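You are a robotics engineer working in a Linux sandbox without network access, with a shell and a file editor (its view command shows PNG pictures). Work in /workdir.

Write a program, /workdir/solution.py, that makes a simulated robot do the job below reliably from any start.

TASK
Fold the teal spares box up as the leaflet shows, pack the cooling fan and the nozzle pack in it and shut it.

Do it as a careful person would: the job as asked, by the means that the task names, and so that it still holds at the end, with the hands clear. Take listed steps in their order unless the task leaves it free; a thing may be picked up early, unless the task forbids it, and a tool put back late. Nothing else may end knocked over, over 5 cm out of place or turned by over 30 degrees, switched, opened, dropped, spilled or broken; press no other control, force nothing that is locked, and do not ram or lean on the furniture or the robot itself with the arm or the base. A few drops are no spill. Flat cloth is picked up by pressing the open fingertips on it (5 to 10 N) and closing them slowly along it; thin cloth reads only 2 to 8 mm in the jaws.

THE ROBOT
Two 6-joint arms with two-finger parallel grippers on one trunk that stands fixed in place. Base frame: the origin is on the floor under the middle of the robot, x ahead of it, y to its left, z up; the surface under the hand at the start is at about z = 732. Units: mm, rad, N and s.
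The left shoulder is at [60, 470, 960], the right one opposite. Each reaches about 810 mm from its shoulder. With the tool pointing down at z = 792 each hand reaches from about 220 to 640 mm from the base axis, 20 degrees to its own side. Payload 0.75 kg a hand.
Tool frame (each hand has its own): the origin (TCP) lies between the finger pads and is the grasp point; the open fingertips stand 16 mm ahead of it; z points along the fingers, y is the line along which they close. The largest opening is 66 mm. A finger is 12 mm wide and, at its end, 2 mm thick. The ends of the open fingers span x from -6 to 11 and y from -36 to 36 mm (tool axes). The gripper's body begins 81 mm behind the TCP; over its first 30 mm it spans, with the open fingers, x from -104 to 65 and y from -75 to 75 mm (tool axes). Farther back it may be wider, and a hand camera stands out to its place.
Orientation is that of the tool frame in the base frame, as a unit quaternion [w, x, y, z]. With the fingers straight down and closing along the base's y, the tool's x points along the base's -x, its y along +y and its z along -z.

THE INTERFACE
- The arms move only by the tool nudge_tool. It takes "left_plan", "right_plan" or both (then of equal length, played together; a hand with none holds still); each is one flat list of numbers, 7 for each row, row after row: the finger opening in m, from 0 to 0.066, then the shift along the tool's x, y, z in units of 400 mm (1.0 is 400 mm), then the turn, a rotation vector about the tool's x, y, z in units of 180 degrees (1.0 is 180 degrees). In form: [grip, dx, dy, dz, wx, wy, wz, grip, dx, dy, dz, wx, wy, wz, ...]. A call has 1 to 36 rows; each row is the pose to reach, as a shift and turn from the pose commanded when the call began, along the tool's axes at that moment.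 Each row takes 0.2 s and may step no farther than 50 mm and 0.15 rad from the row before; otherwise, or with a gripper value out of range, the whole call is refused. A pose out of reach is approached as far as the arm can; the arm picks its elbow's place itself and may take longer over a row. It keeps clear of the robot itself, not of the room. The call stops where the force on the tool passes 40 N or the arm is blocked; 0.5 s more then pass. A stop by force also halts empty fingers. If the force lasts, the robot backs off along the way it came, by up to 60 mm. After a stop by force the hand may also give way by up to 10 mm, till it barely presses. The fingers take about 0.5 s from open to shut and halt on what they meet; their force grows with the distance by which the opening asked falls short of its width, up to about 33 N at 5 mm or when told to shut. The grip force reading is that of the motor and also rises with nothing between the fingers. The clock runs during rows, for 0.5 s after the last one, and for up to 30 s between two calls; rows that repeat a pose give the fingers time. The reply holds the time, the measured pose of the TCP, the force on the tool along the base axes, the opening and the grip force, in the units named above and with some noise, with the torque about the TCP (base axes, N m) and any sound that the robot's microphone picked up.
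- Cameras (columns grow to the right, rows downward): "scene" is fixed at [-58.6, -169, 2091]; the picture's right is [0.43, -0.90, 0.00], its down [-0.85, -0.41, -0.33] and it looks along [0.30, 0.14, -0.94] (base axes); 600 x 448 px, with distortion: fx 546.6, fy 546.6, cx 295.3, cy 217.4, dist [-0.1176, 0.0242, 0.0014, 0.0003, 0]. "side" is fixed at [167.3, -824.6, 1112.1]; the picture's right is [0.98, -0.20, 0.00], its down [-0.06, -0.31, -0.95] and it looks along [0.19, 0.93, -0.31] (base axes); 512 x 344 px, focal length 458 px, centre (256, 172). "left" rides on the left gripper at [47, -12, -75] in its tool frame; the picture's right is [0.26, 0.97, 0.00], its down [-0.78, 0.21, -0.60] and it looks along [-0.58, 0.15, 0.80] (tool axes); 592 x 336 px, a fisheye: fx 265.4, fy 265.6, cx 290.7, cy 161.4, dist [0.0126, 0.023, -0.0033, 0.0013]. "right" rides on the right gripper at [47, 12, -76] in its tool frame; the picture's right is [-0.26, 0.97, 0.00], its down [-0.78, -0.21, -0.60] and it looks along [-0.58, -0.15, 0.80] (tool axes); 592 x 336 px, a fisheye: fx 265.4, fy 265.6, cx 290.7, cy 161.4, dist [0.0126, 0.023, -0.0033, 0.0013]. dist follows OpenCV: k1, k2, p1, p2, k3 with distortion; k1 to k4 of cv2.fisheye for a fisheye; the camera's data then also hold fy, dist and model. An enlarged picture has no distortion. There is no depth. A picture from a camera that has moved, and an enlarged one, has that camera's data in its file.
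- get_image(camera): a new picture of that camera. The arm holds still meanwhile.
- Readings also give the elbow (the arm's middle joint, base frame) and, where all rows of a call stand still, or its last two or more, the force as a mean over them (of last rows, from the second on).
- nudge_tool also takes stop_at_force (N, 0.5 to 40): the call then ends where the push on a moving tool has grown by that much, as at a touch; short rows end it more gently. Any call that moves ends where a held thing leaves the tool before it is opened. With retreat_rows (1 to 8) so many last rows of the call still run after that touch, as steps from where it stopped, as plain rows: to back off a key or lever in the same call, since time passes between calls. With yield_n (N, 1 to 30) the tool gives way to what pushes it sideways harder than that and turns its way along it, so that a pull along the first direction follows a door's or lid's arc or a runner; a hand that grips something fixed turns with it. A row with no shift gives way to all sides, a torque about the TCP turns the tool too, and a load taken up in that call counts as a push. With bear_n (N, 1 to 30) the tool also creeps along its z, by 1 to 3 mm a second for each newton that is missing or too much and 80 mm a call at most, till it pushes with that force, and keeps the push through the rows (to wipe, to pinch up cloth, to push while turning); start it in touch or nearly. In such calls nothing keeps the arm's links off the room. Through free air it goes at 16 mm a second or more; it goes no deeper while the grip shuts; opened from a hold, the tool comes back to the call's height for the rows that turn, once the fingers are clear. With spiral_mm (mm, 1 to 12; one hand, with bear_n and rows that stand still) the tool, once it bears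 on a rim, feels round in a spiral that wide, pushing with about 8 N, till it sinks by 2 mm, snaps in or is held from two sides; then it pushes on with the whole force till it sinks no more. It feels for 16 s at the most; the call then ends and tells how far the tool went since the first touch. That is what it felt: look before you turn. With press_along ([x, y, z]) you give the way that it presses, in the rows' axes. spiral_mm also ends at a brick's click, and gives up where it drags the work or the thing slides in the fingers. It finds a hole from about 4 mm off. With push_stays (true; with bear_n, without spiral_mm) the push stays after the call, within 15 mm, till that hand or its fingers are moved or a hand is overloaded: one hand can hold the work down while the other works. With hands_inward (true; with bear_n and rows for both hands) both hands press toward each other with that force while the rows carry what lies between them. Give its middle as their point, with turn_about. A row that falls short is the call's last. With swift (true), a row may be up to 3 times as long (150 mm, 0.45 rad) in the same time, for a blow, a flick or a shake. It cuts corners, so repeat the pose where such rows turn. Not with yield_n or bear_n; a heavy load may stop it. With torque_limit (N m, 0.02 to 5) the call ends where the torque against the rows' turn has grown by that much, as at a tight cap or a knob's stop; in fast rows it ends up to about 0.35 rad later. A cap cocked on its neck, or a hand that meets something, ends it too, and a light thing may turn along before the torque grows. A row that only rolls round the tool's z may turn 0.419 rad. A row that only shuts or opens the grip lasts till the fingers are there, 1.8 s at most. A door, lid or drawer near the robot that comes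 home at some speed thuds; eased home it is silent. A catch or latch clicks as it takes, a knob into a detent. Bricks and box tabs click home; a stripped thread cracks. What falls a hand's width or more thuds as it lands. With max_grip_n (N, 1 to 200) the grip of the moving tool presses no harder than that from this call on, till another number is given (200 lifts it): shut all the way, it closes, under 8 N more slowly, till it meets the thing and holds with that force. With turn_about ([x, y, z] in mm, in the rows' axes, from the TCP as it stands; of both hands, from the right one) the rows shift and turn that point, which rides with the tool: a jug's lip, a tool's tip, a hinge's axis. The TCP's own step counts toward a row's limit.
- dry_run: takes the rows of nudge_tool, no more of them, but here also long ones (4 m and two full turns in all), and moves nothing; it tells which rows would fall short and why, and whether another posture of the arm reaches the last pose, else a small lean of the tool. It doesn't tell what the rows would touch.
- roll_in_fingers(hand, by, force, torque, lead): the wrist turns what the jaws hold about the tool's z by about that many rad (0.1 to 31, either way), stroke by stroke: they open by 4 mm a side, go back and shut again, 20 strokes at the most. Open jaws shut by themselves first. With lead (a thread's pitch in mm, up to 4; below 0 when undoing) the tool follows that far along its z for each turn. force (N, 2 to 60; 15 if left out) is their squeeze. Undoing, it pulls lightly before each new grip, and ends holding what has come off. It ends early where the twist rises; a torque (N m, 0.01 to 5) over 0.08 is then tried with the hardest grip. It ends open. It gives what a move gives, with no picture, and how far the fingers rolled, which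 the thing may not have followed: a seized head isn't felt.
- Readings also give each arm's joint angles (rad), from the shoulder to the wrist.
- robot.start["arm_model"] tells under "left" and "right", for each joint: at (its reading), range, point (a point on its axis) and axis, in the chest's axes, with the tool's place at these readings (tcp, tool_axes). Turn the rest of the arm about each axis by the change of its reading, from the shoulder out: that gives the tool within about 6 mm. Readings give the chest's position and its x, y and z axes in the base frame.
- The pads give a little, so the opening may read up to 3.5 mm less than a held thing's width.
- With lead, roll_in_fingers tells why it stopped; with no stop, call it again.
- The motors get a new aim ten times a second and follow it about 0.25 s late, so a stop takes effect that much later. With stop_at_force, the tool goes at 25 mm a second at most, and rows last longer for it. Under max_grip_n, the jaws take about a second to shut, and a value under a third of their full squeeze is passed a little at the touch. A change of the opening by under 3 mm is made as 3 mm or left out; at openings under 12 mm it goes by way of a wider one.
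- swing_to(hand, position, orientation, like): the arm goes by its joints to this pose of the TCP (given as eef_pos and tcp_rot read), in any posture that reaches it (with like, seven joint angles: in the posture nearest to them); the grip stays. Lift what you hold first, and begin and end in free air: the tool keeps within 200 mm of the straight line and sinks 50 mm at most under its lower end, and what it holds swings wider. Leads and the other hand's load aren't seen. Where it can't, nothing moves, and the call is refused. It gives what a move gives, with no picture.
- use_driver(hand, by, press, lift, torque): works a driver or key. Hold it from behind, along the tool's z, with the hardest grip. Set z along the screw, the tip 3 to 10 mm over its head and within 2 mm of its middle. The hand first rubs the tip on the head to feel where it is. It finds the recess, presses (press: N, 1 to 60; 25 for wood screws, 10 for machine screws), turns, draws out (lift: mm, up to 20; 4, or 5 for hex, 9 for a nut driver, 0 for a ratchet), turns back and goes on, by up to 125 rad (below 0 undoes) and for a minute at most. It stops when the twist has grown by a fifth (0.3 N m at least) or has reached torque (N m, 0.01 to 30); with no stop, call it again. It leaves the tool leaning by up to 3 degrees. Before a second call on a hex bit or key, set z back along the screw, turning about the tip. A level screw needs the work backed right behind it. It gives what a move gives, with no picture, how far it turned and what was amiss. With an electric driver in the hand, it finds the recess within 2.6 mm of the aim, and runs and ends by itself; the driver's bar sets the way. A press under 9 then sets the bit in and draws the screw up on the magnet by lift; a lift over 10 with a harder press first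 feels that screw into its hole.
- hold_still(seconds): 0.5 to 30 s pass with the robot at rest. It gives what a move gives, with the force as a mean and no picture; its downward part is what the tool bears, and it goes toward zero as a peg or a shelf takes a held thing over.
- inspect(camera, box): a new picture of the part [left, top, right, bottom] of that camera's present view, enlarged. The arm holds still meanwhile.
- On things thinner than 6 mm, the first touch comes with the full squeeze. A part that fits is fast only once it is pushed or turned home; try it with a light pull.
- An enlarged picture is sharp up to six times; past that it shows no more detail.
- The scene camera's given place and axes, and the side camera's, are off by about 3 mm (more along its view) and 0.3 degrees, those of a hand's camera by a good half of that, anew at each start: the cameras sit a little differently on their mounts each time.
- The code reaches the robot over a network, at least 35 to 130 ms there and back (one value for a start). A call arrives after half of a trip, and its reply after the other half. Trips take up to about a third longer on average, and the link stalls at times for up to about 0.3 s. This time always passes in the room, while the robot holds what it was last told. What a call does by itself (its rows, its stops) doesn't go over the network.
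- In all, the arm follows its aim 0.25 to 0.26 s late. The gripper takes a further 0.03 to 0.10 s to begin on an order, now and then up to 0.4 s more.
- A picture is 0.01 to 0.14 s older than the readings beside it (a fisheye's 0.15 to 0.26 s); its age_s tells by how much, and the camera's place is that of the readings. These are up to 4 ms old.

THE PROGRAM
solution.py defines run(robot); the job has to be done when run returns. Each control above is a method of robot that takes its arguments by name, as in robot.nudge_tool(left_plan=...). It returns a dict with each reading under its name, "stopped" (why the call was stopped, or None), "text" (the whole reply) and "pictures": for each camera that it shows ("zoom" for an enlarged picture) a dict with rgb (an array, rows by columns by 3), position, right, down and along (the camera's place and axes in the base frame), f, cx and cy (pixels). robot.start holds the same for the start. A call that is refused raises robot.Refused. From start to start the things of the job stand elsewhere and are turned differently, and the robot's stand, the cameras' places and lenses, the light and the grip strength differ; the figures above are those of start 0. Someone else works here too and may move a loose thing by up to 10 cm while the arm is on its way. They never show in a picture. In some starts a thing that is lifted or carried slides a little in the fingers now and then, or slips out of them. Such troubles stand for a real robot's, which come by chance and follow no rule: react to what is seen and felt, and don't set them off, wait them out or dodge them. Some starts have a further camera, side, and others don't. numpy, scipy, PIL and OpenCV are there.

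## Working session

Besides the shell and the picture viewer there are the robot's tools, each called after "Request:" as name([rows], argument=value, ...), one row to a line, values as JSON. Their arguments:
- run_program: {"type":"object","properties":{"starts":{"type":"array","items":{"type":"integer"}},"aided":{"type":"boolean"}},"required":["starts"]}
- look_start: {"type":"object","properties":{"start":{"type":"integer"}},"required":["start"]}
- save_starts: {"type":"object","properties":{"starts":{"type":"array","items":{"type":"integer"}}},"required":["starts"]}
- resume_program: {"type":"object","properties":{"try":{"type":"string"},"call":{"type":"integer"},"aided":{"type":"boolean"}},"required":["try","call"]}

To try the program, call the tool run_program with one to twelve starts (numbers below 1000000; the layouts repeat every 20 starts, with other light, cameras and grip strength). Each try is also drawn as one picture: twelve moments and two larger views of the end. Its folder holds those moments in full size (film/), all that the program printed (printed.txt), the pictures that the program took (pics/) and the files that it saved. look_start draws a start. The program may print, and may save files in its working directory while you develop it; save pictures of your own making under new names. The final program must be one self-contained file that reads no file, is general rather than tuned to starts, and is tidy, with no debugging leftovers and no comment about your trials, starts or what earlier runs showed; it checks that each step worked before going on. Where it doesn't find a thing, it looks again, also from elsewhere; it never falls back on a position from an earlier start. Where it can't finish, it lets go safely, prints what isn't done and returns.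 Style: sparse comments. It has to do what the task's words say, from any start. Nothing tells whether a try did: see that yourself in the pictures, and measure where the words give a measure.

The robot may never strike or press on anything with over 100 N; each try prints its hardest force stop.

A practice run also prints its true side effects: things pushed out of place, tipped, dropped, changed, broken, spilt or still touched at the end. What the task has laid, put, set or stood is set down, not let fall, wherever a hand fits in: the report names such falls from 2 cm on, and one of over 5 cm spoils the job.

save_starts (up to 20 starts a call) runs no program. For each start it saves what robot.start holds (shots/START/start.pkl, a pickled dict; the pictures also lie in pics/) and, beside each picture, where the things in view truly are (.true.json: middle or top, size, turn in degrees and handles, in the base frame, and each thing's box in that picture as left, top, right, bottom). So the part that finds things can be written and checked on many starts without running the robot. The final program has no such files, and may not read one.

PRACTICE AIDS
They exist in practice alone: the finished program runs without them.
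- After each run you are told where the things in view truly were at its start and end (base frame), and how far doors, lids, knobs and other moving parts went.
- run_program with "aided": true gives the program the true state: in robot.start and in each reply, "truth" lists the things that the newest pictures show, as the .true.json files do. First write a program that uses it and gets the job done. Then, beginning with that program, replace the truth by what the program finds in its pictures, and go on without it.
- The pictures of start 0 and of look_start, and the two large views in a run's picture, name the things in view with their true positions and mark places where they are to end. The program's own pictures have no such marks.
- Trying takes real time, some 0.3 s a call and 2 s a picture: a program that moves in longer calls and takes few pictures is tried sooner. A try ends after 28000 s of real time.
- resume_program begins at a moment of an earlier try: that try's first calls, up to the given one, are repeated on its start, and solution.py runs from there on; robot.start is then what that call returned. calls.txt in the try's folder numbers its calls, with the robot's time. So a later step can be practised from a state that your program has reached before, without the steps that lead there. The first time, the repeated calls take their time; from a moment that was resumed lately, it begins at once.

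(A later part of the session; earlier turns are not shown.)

View /workdir/v/a.png

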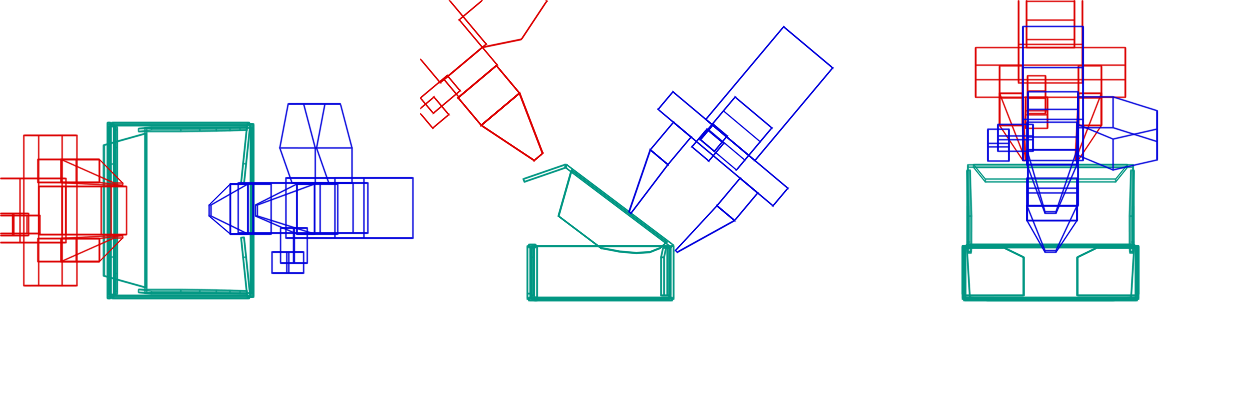

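```bash
cd /workdir && cat solution.py && cat src/lid.py && cat src/rig.py
```

```text
import sys; sys.path.insert(0,'/workdir/src')
from dev import *; from lid import *
def run(robot):
    g=Checked(robot); g.load('042_start12/flap'); s=j=Lid(g)
    g.zoom('scene',[400,-60,782],170); j.look('start')
    j.rise(j.F,90); j.shut(); g.zoom('scene',j.box.P(0,0,50),140,'l2')
from front import *
def lid(box,slope): return box.sub((0,71.6,1.5),Rx(slope)).sub((0,53,0))
class Lid(Front):
    def clasp(s,box,grip,z=14,push=0):
        return box.sub((8,-68.3,0),Rz(90)).way((0,0,z),aim(90,62),grip,(0,0,-push))
    def flap(s,L,fold,grip=0,d=16,pull=0):
        return L.sub((0,133,0),Rx(fold)).way((0,d,0),np.array([[1.,0,0],[0,0,-1],[0,1,0]]),grip,(0,pull,0))
    def raise_back(s):
        g=s.g; hold,work=s.F,s.B; box=s.frame(420,0,180)
        tilt=lambda t:box.sub((0,-73,1),Rx(t)).sub((0,73,0)); low=lid(tilt(22),-2)
        g.go(hold,s.clasp(s.box,40,90),speed=180,turn=45); g.go(hold,s.clasp(s.box,40),speed=80)
        g.go(hold,s.clasp(s.box,0),hold=4); s.look('grabbed'); print(hold.width)
        g.go(work,s.flap(low,8,66,90).but(Z*60),speed=180,turn=45); g.go(work,s.flap(low,8,66,90))
        g.go(hold,s.clasp(s.box.sub((0,0,4),Rx(3)),0),s.clasp(tilt(8),0),s.clasp(tilt(22),0),speed=50,turn=15); s.look('tilted'); g.pic(work.h,'l1')
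        g.go(work,s.flap(low,8,66),speed=80); g.go(work,s.flap(low,8),hold=4); s.look('grip'); print(work.width)
        T=np.linspace(0,1,5)
        g.move({hold:[s.clasp(tilt(22*(1-t)),0) for t in T]+[s.clasp(box,0,push=10)],work:[s.flap(lid(tilt(22*(1-t)),38*t),8*(1-t),pull=1) for t in T]},speed=60,turn=15); s.look('down')
        for a0,a1 in ((38,66),(66,97)):
            g.go(work,*[s.flap(lid(box,a),np.interp(a,(45,97),(0,-10)),pull=2) for a in np.linspace(a0,a1,5)],speed=90); s.look('arc')
        g.wait(7); s.look('held')
        g.go(work,*[s.flap(lid(box,a),np.interp(a,(54,97),(0,-10))) for a in np.linspace(97,54,5)],speed=110)
        g.go(work,s.flap(lid(box,44),0),s.flap(lid(box,44),0,56)); s.look('rest')
    def fold_wing(s,su,gap=21):
        g=s.g; work=s.B; s.look(); rest=s.ang['back']; c,sn=cs(9); z=np.array([-sn,-c,0]); x=su*np.array([c,-sn,0]); R=np.c_[x,np.cross(z,x),z]
        H=lambda lift:lid(s.box,rest+lift).sub(M=np.diag([su,1,1.])).sub((82,0,0))
        hold=lambda t,grip=0,along=90,lift=0:H(lift).way((27*cs(t)[0],along,27*cs(t)[1]),Ry(-t)@R,grip)
        upper=lambda u,n,grip,roll,along=90:H(0).way((u,along,n),Ry(roll)@R,grip,pt=(2.5,su*grip/2,16))
        g.go(work,hold(0,56,142),speed=120); g.go(work,hold(0,56),speed=80); g.go(work,hold(0),hold=3); s.look('grip'); print(work.width)
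        for t in (50,102):
            g.go(work,hold(t-25,lift=2),hold(t,lift=3),turn=35); s.look('turn'); print(work.width)
        g.wait(3)
        g.go(work,hold(78,lift=2),hold(55),hold(55,30),hold(55,30,142),turn=35); s.look('rest')
        g.go(work,upper(54,30,44,8,142),upper(54,30,44,8),turn=45); s.look('ready')
        g.go(work,upper(15,33,46,8),upper(-6,33,42,6),upper(-22,33,37,3),upper(-32,32,34,0),speed=40); s.look('push')
        g.go(work,upper(-38,gap-1.5,gap,0),speed=20,hold=3); s.look('pinch'); print(work.width)
        g.wait(7); s.look('held')
        g.go(work,upper(-36,52,58,0),upper(-36,52,58,0,142),speed=60); s.look('rest')
    def fold_flap(s,top=98):
        g=s.g; work=s.B; s.look(); rest=s.ang['back']
        at=lambda t,grip=0,d=24:s.flap(lid(s.box,rest-8*min(t/60,1)),t,grip,d)
        g.go(work,at(0,56),speed=120); g.go(work,at(0),hold=3); s.look('grip'); print(work.width)
        for t in (50,top):
            g.go(work,at(t-25),at(t),turn=35); s.look('turn'); print(work.width)
        g.wait(7); s.look('held')
        g.go(work,at(80),at(60),at(60,30),at(60,30,80),turn=35); s.look('rest')
    def shut(s):
        g=s.g; F,B=s.F,s.B; s.look(); s.press(F,s.box.sub((0,0,53)),0,-69,(90,),(45,),grip=50,force=20,over=60); s.look('hold')
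        f=s.box.sub((0,71.6,1.5),Rz(-90)); at=lambda x,z,pitch,grip=56,push=0:f.way((x,0,z),aim(0,pitch,90),grip,(push,0,0),(2.5,grip/2+1.5,16))
        def behind(a,r,n):
            c,sn=cs(a); return at(-r*c+n*sn,r*sn+n*c,42)
        def over(w,along,pitch,grip=56,push=0):
            c,sn=cs(w); return at(along*c-1.5*sn,53+along*sn+1.5*c,pitch,grip,push)
        g.go(B,at(-240,170,60),at(-225,70,42),speed=150,turn=45)
        g.go(B,*[behind(a,174,-2-12*max(np.tan(np.radians(64-a)),0)) for a in np.linspace(24,66,6)],speed=80); s.look('lifted')
        g.go(B,behind(76,145,-2),behind(84,120,-2),behind(91,103,-1),speed=70); s.look('upright')
        for w in (70,52,37):
            g.go(B,over(w+8,52,45),over(w,54,np.interp(w,(37,70),(50,45)),58),speed=40); s.look('fold')
        g.pic(F.h,'c1'); g.save('half')
        s.tuck()
    def tuck(s):
        g=s.g; F,B=s.F,s.B; s.look()
        f=s.box.sub((0,71.6,1.5),Rz(-90)); at=lambda x,z,pitch,grip=56,push=0:f.way((x,0,z),aim(0,pitch,90),grip,(push,0,0),(2.5,grip/2+1.5,16))
        def over(w,along,pitch,grip=56,push=0):
            c,sn=cs(w); return at(along*c-1.5*sn,53+along*sn+1.5*c,pitch,grip,push)
        def onflap(w,fold,off=0,push=0):
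            pitch=np.interp(fold-w,(20,80),(50,38)); P=s.box.sub((0,71.6,54.5),Rx(180-w)).sub((0,133,0),Rx(fold)); n=P.M[:,2]
            off+=1.5+5.5*abs(cs(fold-w+pitch)[0])
            return Way(P.P(0,23,-off),s.box.M@aim(90,pitch),50,n*push)
        g.go(F,F.way.but(),F.way.but(s.box.M@(0,-45,30)),onflap(37,56).but(s.box.M@(0,-55,15)),onflap(37,56,14),speed=100); s.look('free')
        for w,fold,push in ((36,60,0),(32,76,3),(27,93,5),(22,105,6),(16,106,6)):
            g.move({F:[onflap(w,fold,0,push)],B:[over(w,52,np.interp(w,(16,37),(68,50)),56,push)]},speed=30); s.look('tuck')
        g.pic(F.h,'c2')
        g.go(B,over(13,52,70),speed=30); g.go(F,F.way.but(s.box.M@(0,-30,10)),speed=40); s.look('off')
        g.go(B,over(0,52,80).but(f=-Z*8),speed=30); s.look('down')
        s.press(F,s.box.sub((0,0,53)),0,-48,(90,),(45,),grip=50,force=14,over=30); s.look('pressed'); g.wait(7)
        s.rise(B); s.rise(F); s.look('rest'); g.wait(10); s.look('later')
from boxm import *
import re
from scipy.optimize import least_squares
FRIC=np.radians([0.13,1.2,0.36,0.1,0.12,0.2])
STIFF=np.array([170,420,230,25,52,10.])
TIP=np.array([2.5,0,16.]); Z=np.array([0,0,1.]); FLIP=np.array([1.,-1,1])
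def sag(h,q):
    p,R,e,w,_=fk(h,q,True); sh=shoulder(h); a=rz(SIDE[h]*q[0])[:,0]
    m=[(0.8,sh+(e-sh)*0.68),(1.1,e+(w-e)*0.55),(1.1,w+R[:,2]*80)]
    return np.radians([0,0.135*9.81e-3*sum(k*(c-sh)@a for k,c in m),0.07*9.81e-3*sum(k*(c-e)@a for k,c in m[1:]),0,0,0])
def give(h,q,F,pt):
    p,R,e,w,Fm=fk(h,q,True); s=SIDE[h]; sh=shoulder(h); A=rz(s*q[0])
    axes=np.array([[0,0,s],A[:,1],A[:,1],s*Fm[:,0],(Fm@rx(s*q[3]))[:,1],s*R[:,2]])
    return np.cross(axes,p+R@pt-np.array([sh,sh,e,w,w,w]))@F/1000/STIFF
def rotvec(R): return Rot.from_matrix(R).as_rotvec()
class Unreachable(Exception): pass
class Stopped(Exception): pass
class Way:
    """Tool point pt at p, tool axes R, opening grip, force f on what it touches."""
    def __init__(s,p,R,grip,f=(0,0,0),pt=TIP):
        s.p,s.R,s.grip,s.f,s.pt=np.array(p,float),R,grip,np.array(f,float),np.array(pt,float)
        if np.linalg.det(R)<0: s.R,s.pt=R*FLIP,s.pt*FLIP
    def but(s,d=(0,0,0),grip=None,f=(0,0,0)): return Way(s.p+d,s.R,s.grip if grip is None else grip,f,s.pt)
    def tcp(s): return s.p-s.R@s.pt
    def toward(s,o,k):
        mix=lambda a,b:a+(b-a)*k
        return Way(mix(s.p,o.p),s.R@rv(rotvec(s.R.T@o.R)*k),mix(s.grip,o.grip),mix(s.f,o.f),mix(s.pt,o.pt))
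class Arm:
    def __init__(s,h,rep):
        s.h=h; s.off=np.zeros(6); s.mount=np.zeros(6); s.sgn=np.zeros(6); s.bias=np.zeros(6); s.read(rep); s.settle(66.)
    def read(s,rep):
        h=s.h
        if h+'_eef_pos' not in rep: return
        s.rq=joints(rep,h); s.rp=np.array(rep[h+'_eef_pos']); s.rR=q2R(rep[h+'_tcp_rot'])
        s.force=np.array(rep[h+'_force']); s.width=rep[h+'_width']; s.update()
    def update(s):
        s.q=s.rq+s.off; p,s.R=fk(s.h,s.q); s.p=p+s.rp-fk(s.h,s.rq)[0]; s.tip=s.p+s.R@TIP
    def settle(s,grip):
        s.cp,s.cR,s.goal=s.rp,s.rR,s.q; s.way=Way(s.tip,s.R,grip)
    def error(s): return s.p+s.R@s.way.pt-s.way.p
class Rig:
    def __init__(s,robot):
        s.r=robot; s.rep=robot.start; s.a={h:Arm(h,s.rep) for h in SIDE}; s.n=0; s.truth=s.rep.get('truth'); s.cams=s.rep.get('pictures')
    def take(s,rep):
        s.rep=rep; s.n+=1; s.truth=rep.get('truth',s.truth)
        for a in s.a.values(): a.read(rep)
        return rep
    def swing(s,a,w):
        q=ik(a.h,w.tcp(),w.R)-a.off; cp,cR=fk(a.h,q)
        s.take(s.r.swing_to(hand=a.h,position=cp.tolist(),orientation=R2q(cR),like=np.insert(q,2,0).tolist())); a.settle(a.way.grip); a.cp,a.cR,a.bias=cp,cR,np.zeros(6)
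    def trace(s,plans,speed,turn,hold):
        ways={a:[a.way]+list(w) for a,w in plans.items()}; m=max(map(len,ways.values())); T=np.full(m-1,1e-3)
        for v in ways.values():
            v+=[v[-1]]*(m-len(v))
            for k,(x,y) in enumerate(zip(v,v[1:])):
                T[k]=max(T[k],np.linalg.norm(y.tcp()+y.R@TIP-x.tcp()-x.R@TIP)/speed,np.degrees(np.linalg.norm(rotvec(x.R.T@y.R)))/turn,abs(y.grip-x.grip)/100,np.linalg.norm(y.f-x.f)/25)
        n=int(np.ceil(T.sum()/0.2)); cum=np.r_[0,np.cumsum(T)]; out={}
        for a,v in ways.items():
            q=a.goal; sg=a.sgn; edge=a.q+give(a.h,q,a.way.f,a.way.pt); out[a]=[]
            for t in np.r_[np.arange(1,n+1)/n,np.ones(hold)]*cum[-1]:
                k=min(np.searchsorted(cum,t-1e-9)-1,m-2); w=v[k].toward(v[k+1],(t-cum[k])/T[k]); q=ik(a.h,w.tcp(),w.R,q)
                if q is None or not okq(q-a.off,0.02): raise Unreachable(f'{a.h} hand cannot reach {w.p.round()} {q}')
                qv=q+give(a.h,q,w.f,w.pt); mv=np.abs(qv-edge)>0.0012; sg=np.where(mv,np.sign(qv-edge),sg); edge=np.where(mv,qv,edge)
                out[a].append((q,sg,w,qv))
        return out
    def move(s,plans,speed=100.,turn=30.,hold=1,**kw):
        tr=s.trace(plans,speed,turn,hold); n=len(next(iter(tr.values()))); k=0
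        while k<n:
            rows={a:[] for a in tr}; prev={a:(a.cp,a.cR) for a in tr}; steps=[]
            while k<n:
                tg={a:fk(a.h,L[k][3]-a.off-sag(a.h,L[k][0])+a.bias+FRIC*L[k][1]) for a,L in tr.items()}
                sub=int(max(np.ceil(max(np.linalg.norm(tg[a][0]-prev[a][0])/48,np.linalg.norm(rotvec(prev[a][1].T@tg[a][1]))/0.145,1e-6)) for a in tr))
                if len(steps)+sub>36: break
                for a in tr:
                    r=rotvec(prev[a][1].T@tg[a][1])
                    for f in np.arange(1,sub+1)/sub:
                        p=prev[a][0]+(tg[a][0]-prev[a][0])*f; R=prev[a][1]@rv(r*f)
                        rows[a]+=[np.clip(tr[a][k][2].grip,0,66)/1000,*(a.cR.T@(p-a.cp)/400),*(rotvec(a.cR.T@R)/np.pi)]
                    prev[a]=tg[a]
                steps+=[k]*sub; k+=1
            rep=s.take(s.r.nudge_tool(**{a.h+'_plan':[float(x) for x in v] for a,v in rows.items()},**kw))
            for a in tr: (a.cp,a.cR),(a.goal,a.sgn,a.way)=prev[a],tr[a][k-1][:3]
            note=[l for l in rep['text'].split('\n') if not l.startswith(('left_','right_','clock','chest','left joints','right joints','stops so'))]
            if note: print('NOTE',s.n,note)
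            if not rep['stopped'] and 'now the measured' not in rep['text']: continue
            for a in s.a.values(): a.cp,a.cR,a.bias=a.rp,a.rR,sag(a.h,a.q)
            row=re.search(r'row (\d+)',rep['stopped'] or '')
            if not row or 'left the tool' not in rep['stopped']:
                for a in s.a.values(): a.settle(a.way.grip)
                raise Stopped(rep['stopped'] or 'a pose was out of reach')
            k=min(steps[min(int(row[1]),len(steps))-1]+1,n-1)
            for a in s.a.values(): tr.setdefault(a,[(a.goal,a.sgn,a.way,a.goal+give(a.h,a.goal,a.way.f,a.way.pt))]*n)
    def go(s,a,*way,**kw): return s.move({a:way},**kw)
    def wait(s,t): s.take(s.r.hold_still(seconds=t))
    def pic(s,cam,name=None):
        p=s.take(s.r.get_image(camera=cam))['pictures'][cam]
        if name: s.keep(p,name)
        return p
    def zoom(s,cam,P,half,name=None):
        p=s.take(s.r.inspect(camera=cam,box=[int(x) for x in zbox(s.cams[cam],P,half)]))['pictures']['zoom']
        if name: s.keep(p,name)
        return p
    def keep(s,p,name):
        Image.fromarray(p['rgb']).save(name+'.png'); pickle.dump((p,{h:(a.q,a.width,a.mount,a.off) for h,a in s.a.items()},s.truth),open(name+'.pkl','wb'))
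    def save(s,name,**extra):
        pickle.dump((s.n,{h:a.__dict__ for h,a in s.a.items()},s.cams,extra),open(name+'.st','wb')); print('SAVED',name,s.n)
    def load(s,path):
        s.n,d,s.cams,extra=pickle.load(open('/workdir/runs/'+path+'.st','rb'))
        for h in d:
            a=s.a[h]; a.__dict__.update(d[h]); a.read(s.rep)
            if 'way' not in d[h]: p,R=fk(h,a.goal); a.way=Way(p+R@TIP,R,a.grip)
        return extra
class Frame:
    def __init__(s,c,M): s.c,s.M=np.array(c,float),M
    def P(s,u,v,z): return s.c+s.M@[u,v,z]
    def sub(s,c=(0,0,0),M=np.eye(3)): return Frame(s.P(*c),s.M@M)
    def way(s,p,R,grip,f=(0,0,0),pt=TIP): return Way(s.P(*p),s.M@R,grip,s.M@f,pt)
    def local(s,P): return s.M.T@(P-s.c)
```

```bash
cd /workdir && cat src/ops.py && cat src/front.py && cat src/base0.py && cat src/boxm.py
```

```text
from rig import *
from itertools import product
def cs(a): return np.cos(np.radians(a)),np.sin(np.radians(a))
HEEL=(8.5,0,16)
BULK=np.array([(x,y,z) for x,y,z in product((-25,25),(-75,75),(-81,-104))]+[(65,y,-85) for y in (-25,25)]+[(-108,y,-110) for y in (-24,24)]+[(x,y,-45) for x in (-25,25) for y in (-59,59)])
def pad(s,g): return (8.5,s*g/2,16)
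def ease(arm,ways):
    """How far a path stays from the arm's limits, its straight wrist and the robot's own plate; about degrees."""
    m=20.
    for w in ways+[a.toward(b,k) for a,b in zip(ways,ways[1:]) if np.abs(a.R-b.R).max()>0.2 for k in (.25,.5,.75)]:
        p=w.tcp(); slack=UP+FORE-np.linalg.norm(p-w.R[:,2]*HAND-shoulder(arm.h))
        if slack<1: return (slack-12)/2-10
        q=ik(arm.h,p,w.R); b=BULK@w.R.T+p
        m=min(m,(slack-12)/2,np.degrees(q[4])-14,np.degrees(min((q-LIM[:,0]).min(),(LIM[:,1]-q).min()))-4,(np.maximum(b[:,0]-178,b[:,2]-833).min()-18)/2)
    return m
class Job:
    def __init__(s,g,mirror=False):
        s.g=g; s.m=-1 if mirror else 1; s.F,s.B=(g.a['right'],g.a['left']) if mirror else (g.a['left'],g.a['right']); s.ang={}; s.chosen=[]
    def frame(s,x,y,yaw): return Frame([x,s.m*y,TABLE],np.diag([1.,s.m,1])@Rz(yaw))
    def look(s,tag=''):
        pose,ang=truth_state(s.g.truth)
        if s.m<0: ang={(k.translate(str.maketrans('lr','rl'))[0]+k[1:] if k[1:] in ('side','bear','fear','wing') else k):v for k,v in ang.items()}
        s.pose=np.array([pose[0],s.m*pose[1],pose[2]%360 if s.m>0 else (180-pose[2])%360]); s.box=s.frame(*s.pose); s.ang.update(ang)
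        if tag: s.tell(tag)
    def tell(s,tag):
        T={t['name']:t for t in s.g.truth}; L=s.box.M.T; last=getattr(s,'told',{}); s.told=dict(s.ang); i=lambda v:np.round(v).astype(int)
        print(tag,s.g.n,s.pose,T.get('teal spares box',{}).get('tilt') or '',{k:round(v) for k,v in s.ang.items() if abs(v-last.get(k,0))>1},'F',i(L@s.F.error()),i(L@s.F.force),'B',i(L@s.B.error()),i(L@s.B.force))
    def choose(s,arm,path,*ranges):
        """The parameters, each range with its favourite first, at which the arm plays the path with most ease."""
        score=lambda o:min(ease(arm,path(*o)),5)-0.04*sum(abs(x-r[0]) for x,r in zip(o,ranges))
        o=max(product(*ranges),key=score); s.chosen.append((arm.h[0],o,round(float(ease(arm,path(*o))),1))); return o
    def rise(s,a,h=70):
        w=a.way; s.g.go(a,w.but(),w.but(Z*h),speed=100)
    def press(s,a,fr,u,v,azs,pitches,grip=60,force=15,over=70):
        at=lambda az,pitch:fr.way((u,v,3.5),aim(az,pitch),grip,pt=HEEL); w=at(*s.choose(a,lambda *o:[at(*o),at(*o).but(Z*over)],azs,pitches))
        s.g.go(a,w.but(Z*over),speed=180,turn=45); s.g.go(a,w.but(Z*12),w,w,w.but(f=-Z*force),speed=60)
    def drag(s,goal,vF,vB):
        g=s.g; spec={s.F:(vF,(125,110,140,95)),s.B:(vB,(-100,-85,-115,-70))}; frs=[s.frame(*(s.pose+(np.array(goal)-s.pose)*k)) for k in np.linspace(0,1,5)]; P={}
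        for a,(v,azs) in spec.items():
            path=lambda az,pitch:[fr.way((0,v,3.5),aim(az,pitch),20,pt=HEEL) for fr in frs]; P[a]=path(*s.choose(a,path,azs,(60,50,42,70,80)))
        g.move({a:[p[0].but(Z*60)] for a,p in P.items()},speed=180,turn=45); g.move({a:[p[0].but(Z*12),p[0],p[0],p[0].but(f=-Z*7)] for a,p in P.items()},speed=60)
        f={a:-Z*7+3*(p[-1].p-p[0].p)/max(np.linalg.norm(p[-1].p-p[0].p),5) for a,p in P.items()}
        g.move({a:[w.but(f=f[a]) for w in p] for a,p in P.items()},speed=60,turn=20,hold=2); s.look('dragged')
        g.move({a:[a.way.but(f=-Z*5),a.way.but(),a.way.but(Z*40)] for a in spec})
    def fold_side(s,name,top=141):
        g=s.g; near=name=='rside'; hold,work=(s.B,s.F) if near else (s.F,s.B); K=Rz(180*near); pt=pad(-1,66); v=10; f=s.box.sub(M=K)
        tool=lambda ramp:Ry(ramp)@aim(-90,pitch)
        def lift(a,n=9):
            c,sn=cs(a); return f.way((-86.5-53*c,v,1.5+53*sn),tool(-8+a/2),66,n*np.array([c,0,-sn])+(min(a/10,2)-(a==0))*np.array([sn,0,c]),pt)
        def arc(a,n=3,r=44):
            c,sn=cs(a); E=np.array([-86.5-53*c-1.5*sn,v+np.interp(a,(40,120),(0,25)),1.5+53*sn-1.5*c]); d=np.array([0.34,0,-0.94]) if a<70 else np.array([c,0,-sn])
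            return f.way(E+d*min(53-r,3+a/4),tool(-15),66,n*min(a/60,1)*np.array([sn,0,c])+np.interp(a,(20,50),(5,0))*np.array([c,0,-sn]),pt)
        def path(p):
            nonlocal pitch; pitch=p; return [lift(0).but(Z*50-7*f.M[:,0]),arc(0).but(-7*f.M[:,0]),arc(60),arc(top),arc(70).but(Z*50)]
        pitch,=s.choose(work,path,(62,55,70,48,78))
        s.press(hold,f,20,-20,(100,90,110,120),(52,47,58)); s.look('hold')
        for k in range(3):
            f=s.box.sub(M=K)
            if s.ang.get(name,0)>4: break
            w=f.way((-146,v,1.5),tool(-8),66,pt=pt)
            g.go(work,w.but(Z*(50 if k==0 else 15)),speed=180,turn=45); g.go(work,w,w.but(f=-2*Z),speed=60)
            g.go(work,lift(0),speed=20); g.go(work,*[lift(a) for a in np.linspace(0,32,7)],speed=50,hold=0); s.look('lift')
            g.go(work,f.way((-148,v,30),tool(-8),66,pt=pt),speed=80); s.look('rest')
        f=s.box.sub(M=K)
        w=f.way((-146,v,1.5),tool(-15),66,pt=pt); g.go(work,w.but(Z*20),w,w.but(f=-1*Z),speed=60); g.go(work,arc(6),speed=25); s.look('tuck')
        g.go(work,*[arc(a) for a in np.linspace(6,top,14)],speed=45); s.look('top'); g.wait(8); s.look('held')
        g.go(work,*[arc(a,0) for a in np.linspace(top,68,6)],speed=70); s.rise(work,50); s.rise(hold); s.look('rest')
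    def fold_ears(s,back,gap=18):
        g=s.g; work,hold=(s.B,s.F) if back else (s.F,s.B); sv=-1 if back else 1
        s.press(hold,s.box.sub(M=Rz(180*back)),0,106,(-90,-80,-100),(60,52,68,76),grip=60,force=14,over=80)
        for su in (1,-1):
            s.look(); f=s.box.sub(M=np.diag([su,sv,1.])).sub((-86.5,-68.3,0))
            def path(pitch,steep,lean):
                O=lambda u,v,z=9,grip=66:f.way((u,v,z),Ry(-7)@aim(90,pitch),grip,pt=(7,grip/2,16))
                I=lambda u,v,az,grip,z=11:f.way((u,v,z),Ry(lean)@aim(az,steep),grip,pt=(2.5,-grip/2,16))
                return [O(-22,-42,75),O(-22,-42,25),O(-8,-43),O(4,-44),O(20,-40),O(33,-28,9,52),O(41,-10,10,46),O(42,2,11,46),O(38,-30,11,46),O(34,-56,12,46),I(24,-54,88,56),I(27,-36,88,56),I(37,-18,88,58),I(41,0,85,58),I(41,8,84,50),
                        I(39,20,84,42),I(31,31,85,34),I(gap-1.5,38,86,gap),I(30,31,85,34),I(40,16,85,46),I(42,-10,85,58),I(42,-12,85,62,80)]
            p=path(*s.choose(work,path,(62,56,68,50,75,82),(66,60,72,54,80),(0,4,8)))
            g.go(work,p[0],speed=180,turn=45); g.go(work,*p[1:8],speed=70); s.look('c'); g.go(work,*p[8:11],speed=90); s.look('d'); g.go(work,*p[11:15],speed=60); s.look('e'); g.go(work,*p[15:18],speed=40); s.look('swept')
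            g.wait(7); s.look('held')
            g.go(work,*p[18:],speed=60); s.look('rest')
        s.rise(hold,80)
from ops import *
class Front(Job):
    def raise_front(s):
        g=s.g; hold,work=s.B,s.F; box=s.box; f=box.sub((-10,0,0),Rz(90)).sub((-71.6,0,1.5))
        grab=lambda b,grip,z=24,push=0:b.sub((-86.5,18,1.5),Ry(2)).way((0,0,z),aim(-90,62),grip,(0,0,-push))
        tilted=box.sub((0,71.6,4),Rx(-11)).sub((0,-71.6,0))
        at=lambda x,z,push=(0,0,0),pitch=42:f.way((x,0,z),aim(0,pitch),24,push)
        def arc(a,n=1.5):
            c,sn=cs(a); r=np.interp(a,(30,75),(90,100)); return at(-r*c,r*sn,min(a/30,1)*n*np.array([sn,0,c]))
        g.move({hold:[grab(box,40,90)],work:[at(-135,70)]},speed=180,turn=45); g.move({hold:[grab(box,40)],work:[at(-135,9)]},speed=80)
        g.go(hold,grab(box,0),hold=4); s.look('grabbed'); print(hold.width)
        g.go(hold,grab(tilted,0),speed=40,turn=15); s.look('tilted'); g.pic(work.h,'l1')
        g.go(work,at(-97,9),speed=60); s.look('under')
        g.go(hold,grab(box,0),grab(box,0,push=8),speed=40,turn=15); s.look('down')
        for a0,a1 in ((6,55),(55,86)):
            g.go(work,*[arc(a) for a in np.linspace(a0,a1,6)],speed=60); s.look('arc')
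        for x,z,p in ((8,96,42),(18,87,42),(26,73,44),(27,58,48),(24,45,52)):
            g.go(work,at(x,z,(1,0,-2),p),speed=40); s.look('over')
        g.zoom('scene',s.box.c,130,'l2'); g.pic(hold.h,'l3'); g.wait(6)
        g.go(work,at(20,70,pitch=46),at(-5,95),at(-50,110),speed=60); s.look('rest')
    def lock_front(s):
        g=s.g; hold,work=s.B,s.F; f=s.box.sub((8,0,0),Rz(90)).sub((-71.6,0,1.5))
        lead=lambda x,z,ramp,grip=44,push=(0,0,0):f.way((x,0,z),Ry(ramp)@aim(90,62-ramp/3),grip,push,(5,-grip/2-1,16))
        both=lambda z,ramp,grip,x=-1.5:f.way((x,0,z),Ry(ramp)@aim(90,62-ramp/3),grip,pt=(5,grip/2,16))
        g.go(work,lead(-60,110,-25),lead(-50,76,-25),speed=150,turn=45)
        g.go(work,lead(-20,76,-25),lead(5,76,-25),lead(22,72,-22),lead(30,62,-20),speed=50); s.look('over')
        g.go(work,both(38,-16,42),both(20,-6,42),speed=40); s.look('down')
        g.go(work,both(6,0,42),speed=30,hold=3); s.look('deep')
        g.go(work,both(6,0,34),both(9,0,26),speed=15,hold=3); s.look('near'); g.save('near')
        g.go(work,both(9,0,18).but(grip=0),hold=6); s.look('pinch'); print(work.width)
        for r in (-5,-10):
            g.go(work,both(9,r,14).but(grip=0),turn=10,hold=4); s.look('roll'); print(work.width)
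        g.go(work,both(9,0,10).but(grip=0),turn=10,hold=4); s.look('back'); print(work.width); g.pic(hold.h,'m3')
        g.go(work,both(9,0,10).but(grip=26),hold=4); s.look('open'); g.go(work,both(80,0,26,-8)); s.look('end')
import numpy as np, pickle, os
from PIL import Image
from scipy.spatial.transform import Rotation as Rot
np.set_printoptions(precision=1, suppress=True, linewidth=200)
def q2R(q): return Rot.from_quat([q[1],q[2],q[3],q[0]]).as_matrix()
def R2q(R):
    q=Rot.from_matrix(R).as_quat(); return [float(q[3]),float(q[0]),float(q[1]),float(q[2])]
def rv(v): return Rot.from_rotvec(v).as_matrix()
def Rz(a): return rv([0,0,np.radians(a)])
def Ry(a): return rv([0,np.radians(a),0])
def Rx(a): return rv([np.radians(a),0,0])
DOWN=np.diag([-1.,1,-1])
class Bot:
    def __init__(s,robot):
        s.r=robot; s.last=robot.start
        s.p={h:np.array(s.last[h+'_eef_pos']) for h in ('left','right')}
        s.R={h:q2R(s.last[h+'_tcp_rot']) for h in ('left','right')}
        s.g={h:66. for h in s.p}
        s.log=[]
    def pos(s,h): return np.array(s.last[h+'_eef_pos'])
    def rot(s,h): return q2R(s.last[h+'_tcp_rot'])
    def show(s,h,tag=''):
        print(tag,h,'cmd',s.p[h],'err',s.pos(h)-s.p[h],'rot',np.degrees(Rot.from_matrix(s.rot(h)@s.R[h].T).as_rotvec()),'F',np.array(s.last[h+'_force']),'w',s.last[h+'_width'],s.last['stopped'] or '')
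    def go(s,h,p=None,R=None,g=None,step=40,**kw):
        p=s.p[h] if p is None else np.array(p,float); R=s.R[h] if R is None else R
        if g is not None: s.g[h]=g
        d=s.R[h].T@(p-s.p[h]); w=Rot.from_matrix(s.R[h].T@R).as_rotvec()
        n=int(min(36,max(1,np.ceil(np.linalg.norm(d)/step),np.ceil(np.linalg.norm(w)/0.14))))
        rows=[]
        for i in range(1,n+1): rows+= [s.g[h]/1000]+list(d*i/n/400)+list(w*i/n/np.pi)
        s.last=s.r.nudge_tool(**{h+'_plan':[float(x) for x in rows]},**kw)
        s.p[h]=p; s.R[h]=R
        return s.last
    def zoom(s,cam,box,name):
        r=s.r.inspect(camera=cam,box=[int(b) for b in box]); p=r['pictures']['zoom']
        Image.fromarray(p['rgb']).save(name+'.png'); pickle.dump((p,{k:v for k,v in {**s.last,**r}.items() if k!="pictures"},r.get('truth')),open(name+'.pkl','wb')); return p
    def img(s,cam,name):
        r=s.r.get_image(camera=cam); p=r['pictures'][cam]
        Image.fromarray(p['rgb']).save(name+'.png'); pickle.dump((p,{k:v for k,v in {**s.last,**r}.items() if k!="pictures"},r.get('truth')),open(name+'.pkl','wb')); return p
def proj(c,P):
    P=np.atleast_2d(P)-c['position']; x,y,z=P@c['right'],P@c['down'],P@c['along']
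    m=c.get('model'); d=c.get('dist')
    if m=='fisheye':
        r=np.hypot(x,y)+1e-9; t=np.arctan2(r,z); td=t*(1+d[0]*t**2+d[1]*t**4+d[2]*t**6+d[3]*t**8); a,b=x/r*td,y/r*td
    else:
        a,b=x/z,y/z
        if m=='radial':
            r2=a*a+b*b; k=1+d[0]*r2+d[1]*r2**2+d[4]*r2**3
            a,b=a*k+2*d[2]*a*b+d[3]*(r2+2*a*a), b*k+d[2]*(r2+2*b*b)+2*d[3]*a*b
    return np.stack([c['cx']+c['f']*a,c['cy']+c.get('fy',c['f'])*b],-1)
def zbox(c,P,half):
    u=proj(c,P)[0]; z=(np.array(P)-c['position'])@c['along']; hw=half*c['f']/z; H,W=c['rgb'].shape[:2]; hh=hw*H/W
    u=[np.clip(u[0],hw,W-hw),np.clip(u[1],hh,H-hh)]
    return [u[0]-hw,u[1]-hh,u[0]+hw,u[1]+hh]

SIDE={'left':-1,'right':1}
UP,UPOFF,FORE,HAND=305.85,0.19595,300.0,199.7
LIM=np.array([[-3.054,3.054],[-1.815,1.2217],[0.035,3.107],[-3.054,3.054],[-1.8326,2.199],[-3.054,3.054]])
CT=np.array([[0,0,1.],[0,1,0],[-1,0,0]])
def rx(a): c,s=np.cos(a),np.sin(a); return np.array([[1,0,0],[0,c,-s],[0,s,c]])
def ry(a): c,s=np.cos(a),np.sin(a); return np.array([[c,0,s],[0,1,0],[-s,0,c]])
def rz(a): c,s=np.cos(a),np.sin(a); return np.array([[c,-s,0],[s,c,0],[0,0,1]])
def shoulder(h): return np.array([60.,-470*SIDE[h],960])
def fk(h,q,full=False):
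    s=SIDE[h]; A=rz(s*q[0]); e=shoulder(h)+A@ry(q[1]+UPOFF)@[0,0,UP]
    F=A@ry(q[1]+q[2]-np.pi/2); w=e+F[:,0]*FORE
    R=F@rx(s*q[3])@ry(q[4])@rx(s*q[5])@CT
    if full: return w+R[:,2]*HAND,R,e,w,F
    return w+R[:,2]*HAND,R
def ik(h,p,R,ref=None):
    s=SIDE[h]; w=np.asarray(p)-R[:,2]*HAND-shoulder(h)
    az=np.arctan2(w[1],w[0]); r=np.hypot(w[0],w[1]); d=np.hypot(r,w[2])
    if d>UP+FORE-0.01: return None
    a=np.arccos(np.clip((UP*UP+d*d-FORE*FORE)/(2*UP*d),-1,1)); e=np.arccos(np.clip((UP*UP+FORE*FORE-d*d)/(2*UP*FORE),-1,1))
    q1=np.arctan2(r,w[2])-a-UPOFF; q2=np.pi-e+UPOFF
    M=(rz(az)@ry(q1+q2-np.pi/2)).T@R@CT.T
    q4=np.arccos(np.clip(M[0,0],-1,1)); q3=np.arctan2(M[1,0],-M[2,0]); q5=np.arctan2(M[0,1],M[0,2])
    c=[np.array([s*az,q1,q2,s*q3,q4,s*q5])]
    if ref is not None:
        wr=lambda x:(x+np.pi)%(2*np.pi)-np.pi
        c.append(np.array([s*az,q1,q2,wr(s*q3+np.pi),-q4,wr(s*q5+np.pi)]))
        c.sort(key=lambda q:np.abs(q-ref).sum())
    return c[0]
def okq(q,m=0.03): return q is not None and np.all(q>LIM[:,0]+m) and np.all(q<LIM[:,1]-m)
def joints(rep,h): return np.array(rep[h+'_joint angles'])[[0,1,3,4,5,6]]
def aim(az,pitch,roll=0): return Rz(az)@Ry(pitch)@Rx(roll)@CT
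from base0 import *
import cv2
TABLE=732.; TH=3.
def _sym(p): return p+[(-u,v) for u,v in p[::-1]]
def _mir(p): return [(-u,v) for u,v in p[::-1]]
_side=[(86.5,-68.8),(139.4,-68.8),(139.4,68.8),(86.5,68.8)]
_bear=[(90,68.3),(137.8,68.3),(137.8,108.3),(128.2,128.1),(90,128.1)]
_fear=[(u,-v) for u,v in _bear[::-1]]
_wing=[(82,131.2),(90.9,133),(100.2,138.6),(109.2,149),(117.9,163),(126.5,180.3),(126.5,233.3),(82,250.5)]
# name: parent, pivot (u, v), axis (u, v), outline in the flat blank (anticlockwise)
PANELS={
 'base':(None,None,None,_sym([(86.5,-71.6),(86.5,71.6)])),
 'rside':('base',(86.5,0),(0,-1),_side),
 'lside':('base',(-86.5,0),(0,1),_mir(_side)),
 'rbear':('rside',(113,68.3),(1,0),_bear),
 'lbear':('lside',(-113,68.3),(1,0),_mir(_bear)),
 'rfear':('rside',(113,-68.3),(-1,0),_fear),
 'lfear':('lside',(-113,-68.3),(-1,0),_mir(_fear)),
 'front':('base',(0,-71.6),(-1,0),_sym([(88,-124.6),(88,-77),(86.5,-71.6)])),
 'top':('front',(0,-124.6),(-1,0),_sym([(84,-131.3),(84,-124.6)])),
 'inner':('top',(0,-131.3),(-1,0),_sym([(30.3,-182.7),(32,-185.7),(63,-185.7),(64.8,-182.7),(80.7,-182.7),(83.8,-131.3)])),
 'back':('base',(0,71.6),(1,0),_sym([(86.5,71.6),(86.5,124.6)])),
 'lid':('back',(0,124.6),(1,0),_sym([(82.6,124.6),(82.6,257.6)])),
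 'rwing':('lid',(82,191),(0,-1),_wing),
 'lwing':('lid',(-82,191),(0,1),_mir(_wing)),
 'flap':('lid',(0,257.6),(1,0),_sym([(77,257.6),(65.3,302)])),
}
TN={'rside':'right side','lside':'left side','rbear':'right back ear','lbear':'left back ear','rfear':'right front ear','lfear':'left front ear','front':'front wall','top':'wall top','inner':'inner wall','back':'back wall','lid':'lid','rwing':'right lid wing','lwing':'left lid wing','flap':'lid flap'}
def frames(ang):
    """Pose (R, t) of each panel: flat (u, v, height over the mid-plane) -> box frame."""
    F={'base':(np.eye(3),np.array([0,0,TH/2]))}
    for n,(par,piv,ax,_) in PANELS.items():
        if par is None: continue
        R0,t0=F[par]; a=np.radians(ang.get(n,0.)); R=rv(np.array([ax[0],ax[1],0.])*a); p=np.array([piv[0],piv[1],0.])
        F[n]=(R0@R,t0+R0@(p-R@p))
    return F
CEN={'base':(0,0),'back':(0,98.2),'front':(0,-98.2),'inner':(0,-157.4),'lbear':(-113,97.6),'rbear':(113,97.6),'lfear':(-113,-97.6),'rfear':(113,-97.6),'lwing':(-102.1,194.5),'rwing':(102.1,194.5),'lside':(-113.1,0),'rside':(113.1,0),'lid':(0,191.2),'flap':(0,279.6),'top':(0,-128.1)}
def truth_state(tr):
    T={t['name']:t for t in tr}
    ang={k:T['teal spares box '+v]['now'] for k,v in TN.items() if 'teal spares box '+v in T}
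    F=frames(ang); A=[];B=[]
    if 'teal spares box' in T: A.append([0,0,1.5]); B.append(T['teal spares box']['centre'])
    for k,v in TN.items():
        t=T.get('teal spares box '+v)
        if t is None: continue
        par=PANELS[k][0]; ok=True; q=par
        while q!='base':
            ok&= q in ang; q=PANELS[q][0]
        if not ok: continue
        A.append(F[k][0]@[*CEN[k],0]+F[k][1]); B.append(t['centre'])
        if 'ear' not in k: A.append(F[par][0]@[*PANELS[k][1],0]+F[par][1]); B.append(t['pivot'])
    A=np.array(A,float);B=np.array(B,float)
    if len(A)<3: return None,ang
    a=A[:,:2]-A[:,:2].mean(0); b=B[:,:2]-B[:,:2].mean(0)
    yaw=np.arctan2((a[:,0]*b[:,1]-a[:,1]*b[:,0]).sum(),(a*b).sum())
    c=B.mean(0)-rz(yaw)@A.mean(0)
    return np.array([c[0],c[1],np.degrees(yaw)]),ang
def flat_edges(step=4.):
    S=4; m=np.zeros((520*S,320*S),np.uint8)
    for n,(_,_,_,pl) in PANELS.items():
        cv2.fillPoly(m,[np.round((np.array(pl)+[160,200])*S*16).astype(np.int32)],1,shift=4)
    P=[];N=[]
    for n,(_,_,_,pl) in PANELS.items():
        pl=np.array(pl,float)
        for a,b in zip(pl,np.roll(pl,-1,0)):
            L=np.linalg.norm(b-a)
            if L<7: continue
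            d=(b-a)/L; nr=np.array([d[1],-d[0]])
            for s in np.arange(2.5,L-2.4,step):
                p=a+d*s
                if all(m[int((p[1]+nr[1]*k+200)*S),int((p[0]+nr[0]*k+160)*S)]==0 for k in (1.5,3,5,8)): P.append(p);N.append(nr)
    return np.array(P),np.array(N)
def tealness(rgb):
    f=cv2.GaussianBlur(rgb.astype(np.float32),(0,0),0.7)
    return (f[...,1]-f[...,0])/(cv2.GaussianBlur(f.sum(2),(0,0),1.0)/3+12)
def moved(c,x):
    R=rv(x[3:]); d=dict(c); d['position']=c['position']+x[:3]
    for k in ('right','down','along'): d[k]=R@c[k]
    return d
def samp(im,q):
    q=q.astype(np.float32); return cv2.remap(im,q[...,0],q[...,1],cv2.INTER_LINEAR,borderMode=cv2.BORDER_CONSTANT,borderValue=np.nan)
def fit_cam(c,pose,x0=None,dbg=None):
    from scipy.optimize import least_squares
    P,N=flat_edges(3); R=Rz(pose[2]); W=np.c_[P,np.full(len(P),TH)]@R.T+[pose[0],pose[1],TABLE]; N=np.c_[N,0*N[:,0]]@R.T
    T=tealness(c['rgb']); g=cv2.GaussianBlur(c['rgb'][...,0].astype(np.float32),(0,0),0.7); x=np.zeros(6) if x0 is None else x0
    lin=c['rgb'][...,1].astype(np.float32)-c['rgb'][...,0]
    hi=np.percentile(T[T>0.2],50)
    for rad in (40,30,20,12,6,4,3):
        cc=moved(c,x); u=proj(cc,W); t=proj(cc,W+np.cross([0,0,1],N))-u; n=np.c_[t[:,1],-t[:,0]]; n*=np.sign(((proj(cc,W+N)-u)*n).sum(1))[:,None]; n/=np.linalg.norm(n,axis=1)[:,None]
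        s=np.arange(-rad-3,rad+3.01,0.5); q=u[:,None]+n[:,None]*s[None,:,None]
        v=samp(T,q); r=samp(g,q); d=np.nan_to_num(v[:,:-4]-v[:,4:]); 
        ok=(v[:,:-12]>hi*0.6)&(v[:,12:]<0.0)&(r[:,12:]>r[:,:-12]*1.5); d=d[:,4:-4]*ok
        k=np.argmax(d*(1-0.3*np.abs(s[6:-6])/rad),1); i=np.arange(len(k)); good=d[i,k]>hi*0.25
        k=k+6; j=np.clip(k[:,None]+np.arange(-7,8),0,len(s)-1); L=np.nan_to_num(samp(lin,q))[i[:,None],j]
        a,b=L[:,:2].mean(1),L[:,-2:].mean(1); fr=np.clip((L-b[:,None])/np.maximum(a-b,1)[:,None],-0.1,1.1)
        off=s[k]+0.5*(fr.sum(1)-7.5); tgt=u+n*off[:,None]
        f=lambda x: np.r_[((proj(moved(c,x),W[good])-tgt[good])*n[good]).sum(1),x[:3]/30*rad/3,x[3:]/0.1*rad/3]
        x=least_squares(f,x,loss='cauchy',f_scale=max(0.5,rad/5),x_scale=[1,1,1,.005,.005,.005]).x
    e=f(x)[:-6]
    if dbg is not None:
        im=cv2.resize(c['rgb'],None,fx=2,fy=2); 
        for a,gd in zip(proj(moved(c,x),W),good): cv2.circle(im,(int(a[0]*2+1),int(a[1]*2+1)),1,(255,0,0) if gd else (255,255,0),-1)
        Image.fromarray(im).save(dbg)
    return x,(np.abs(e)<1).sum(),np.median(np.abs(e))
```

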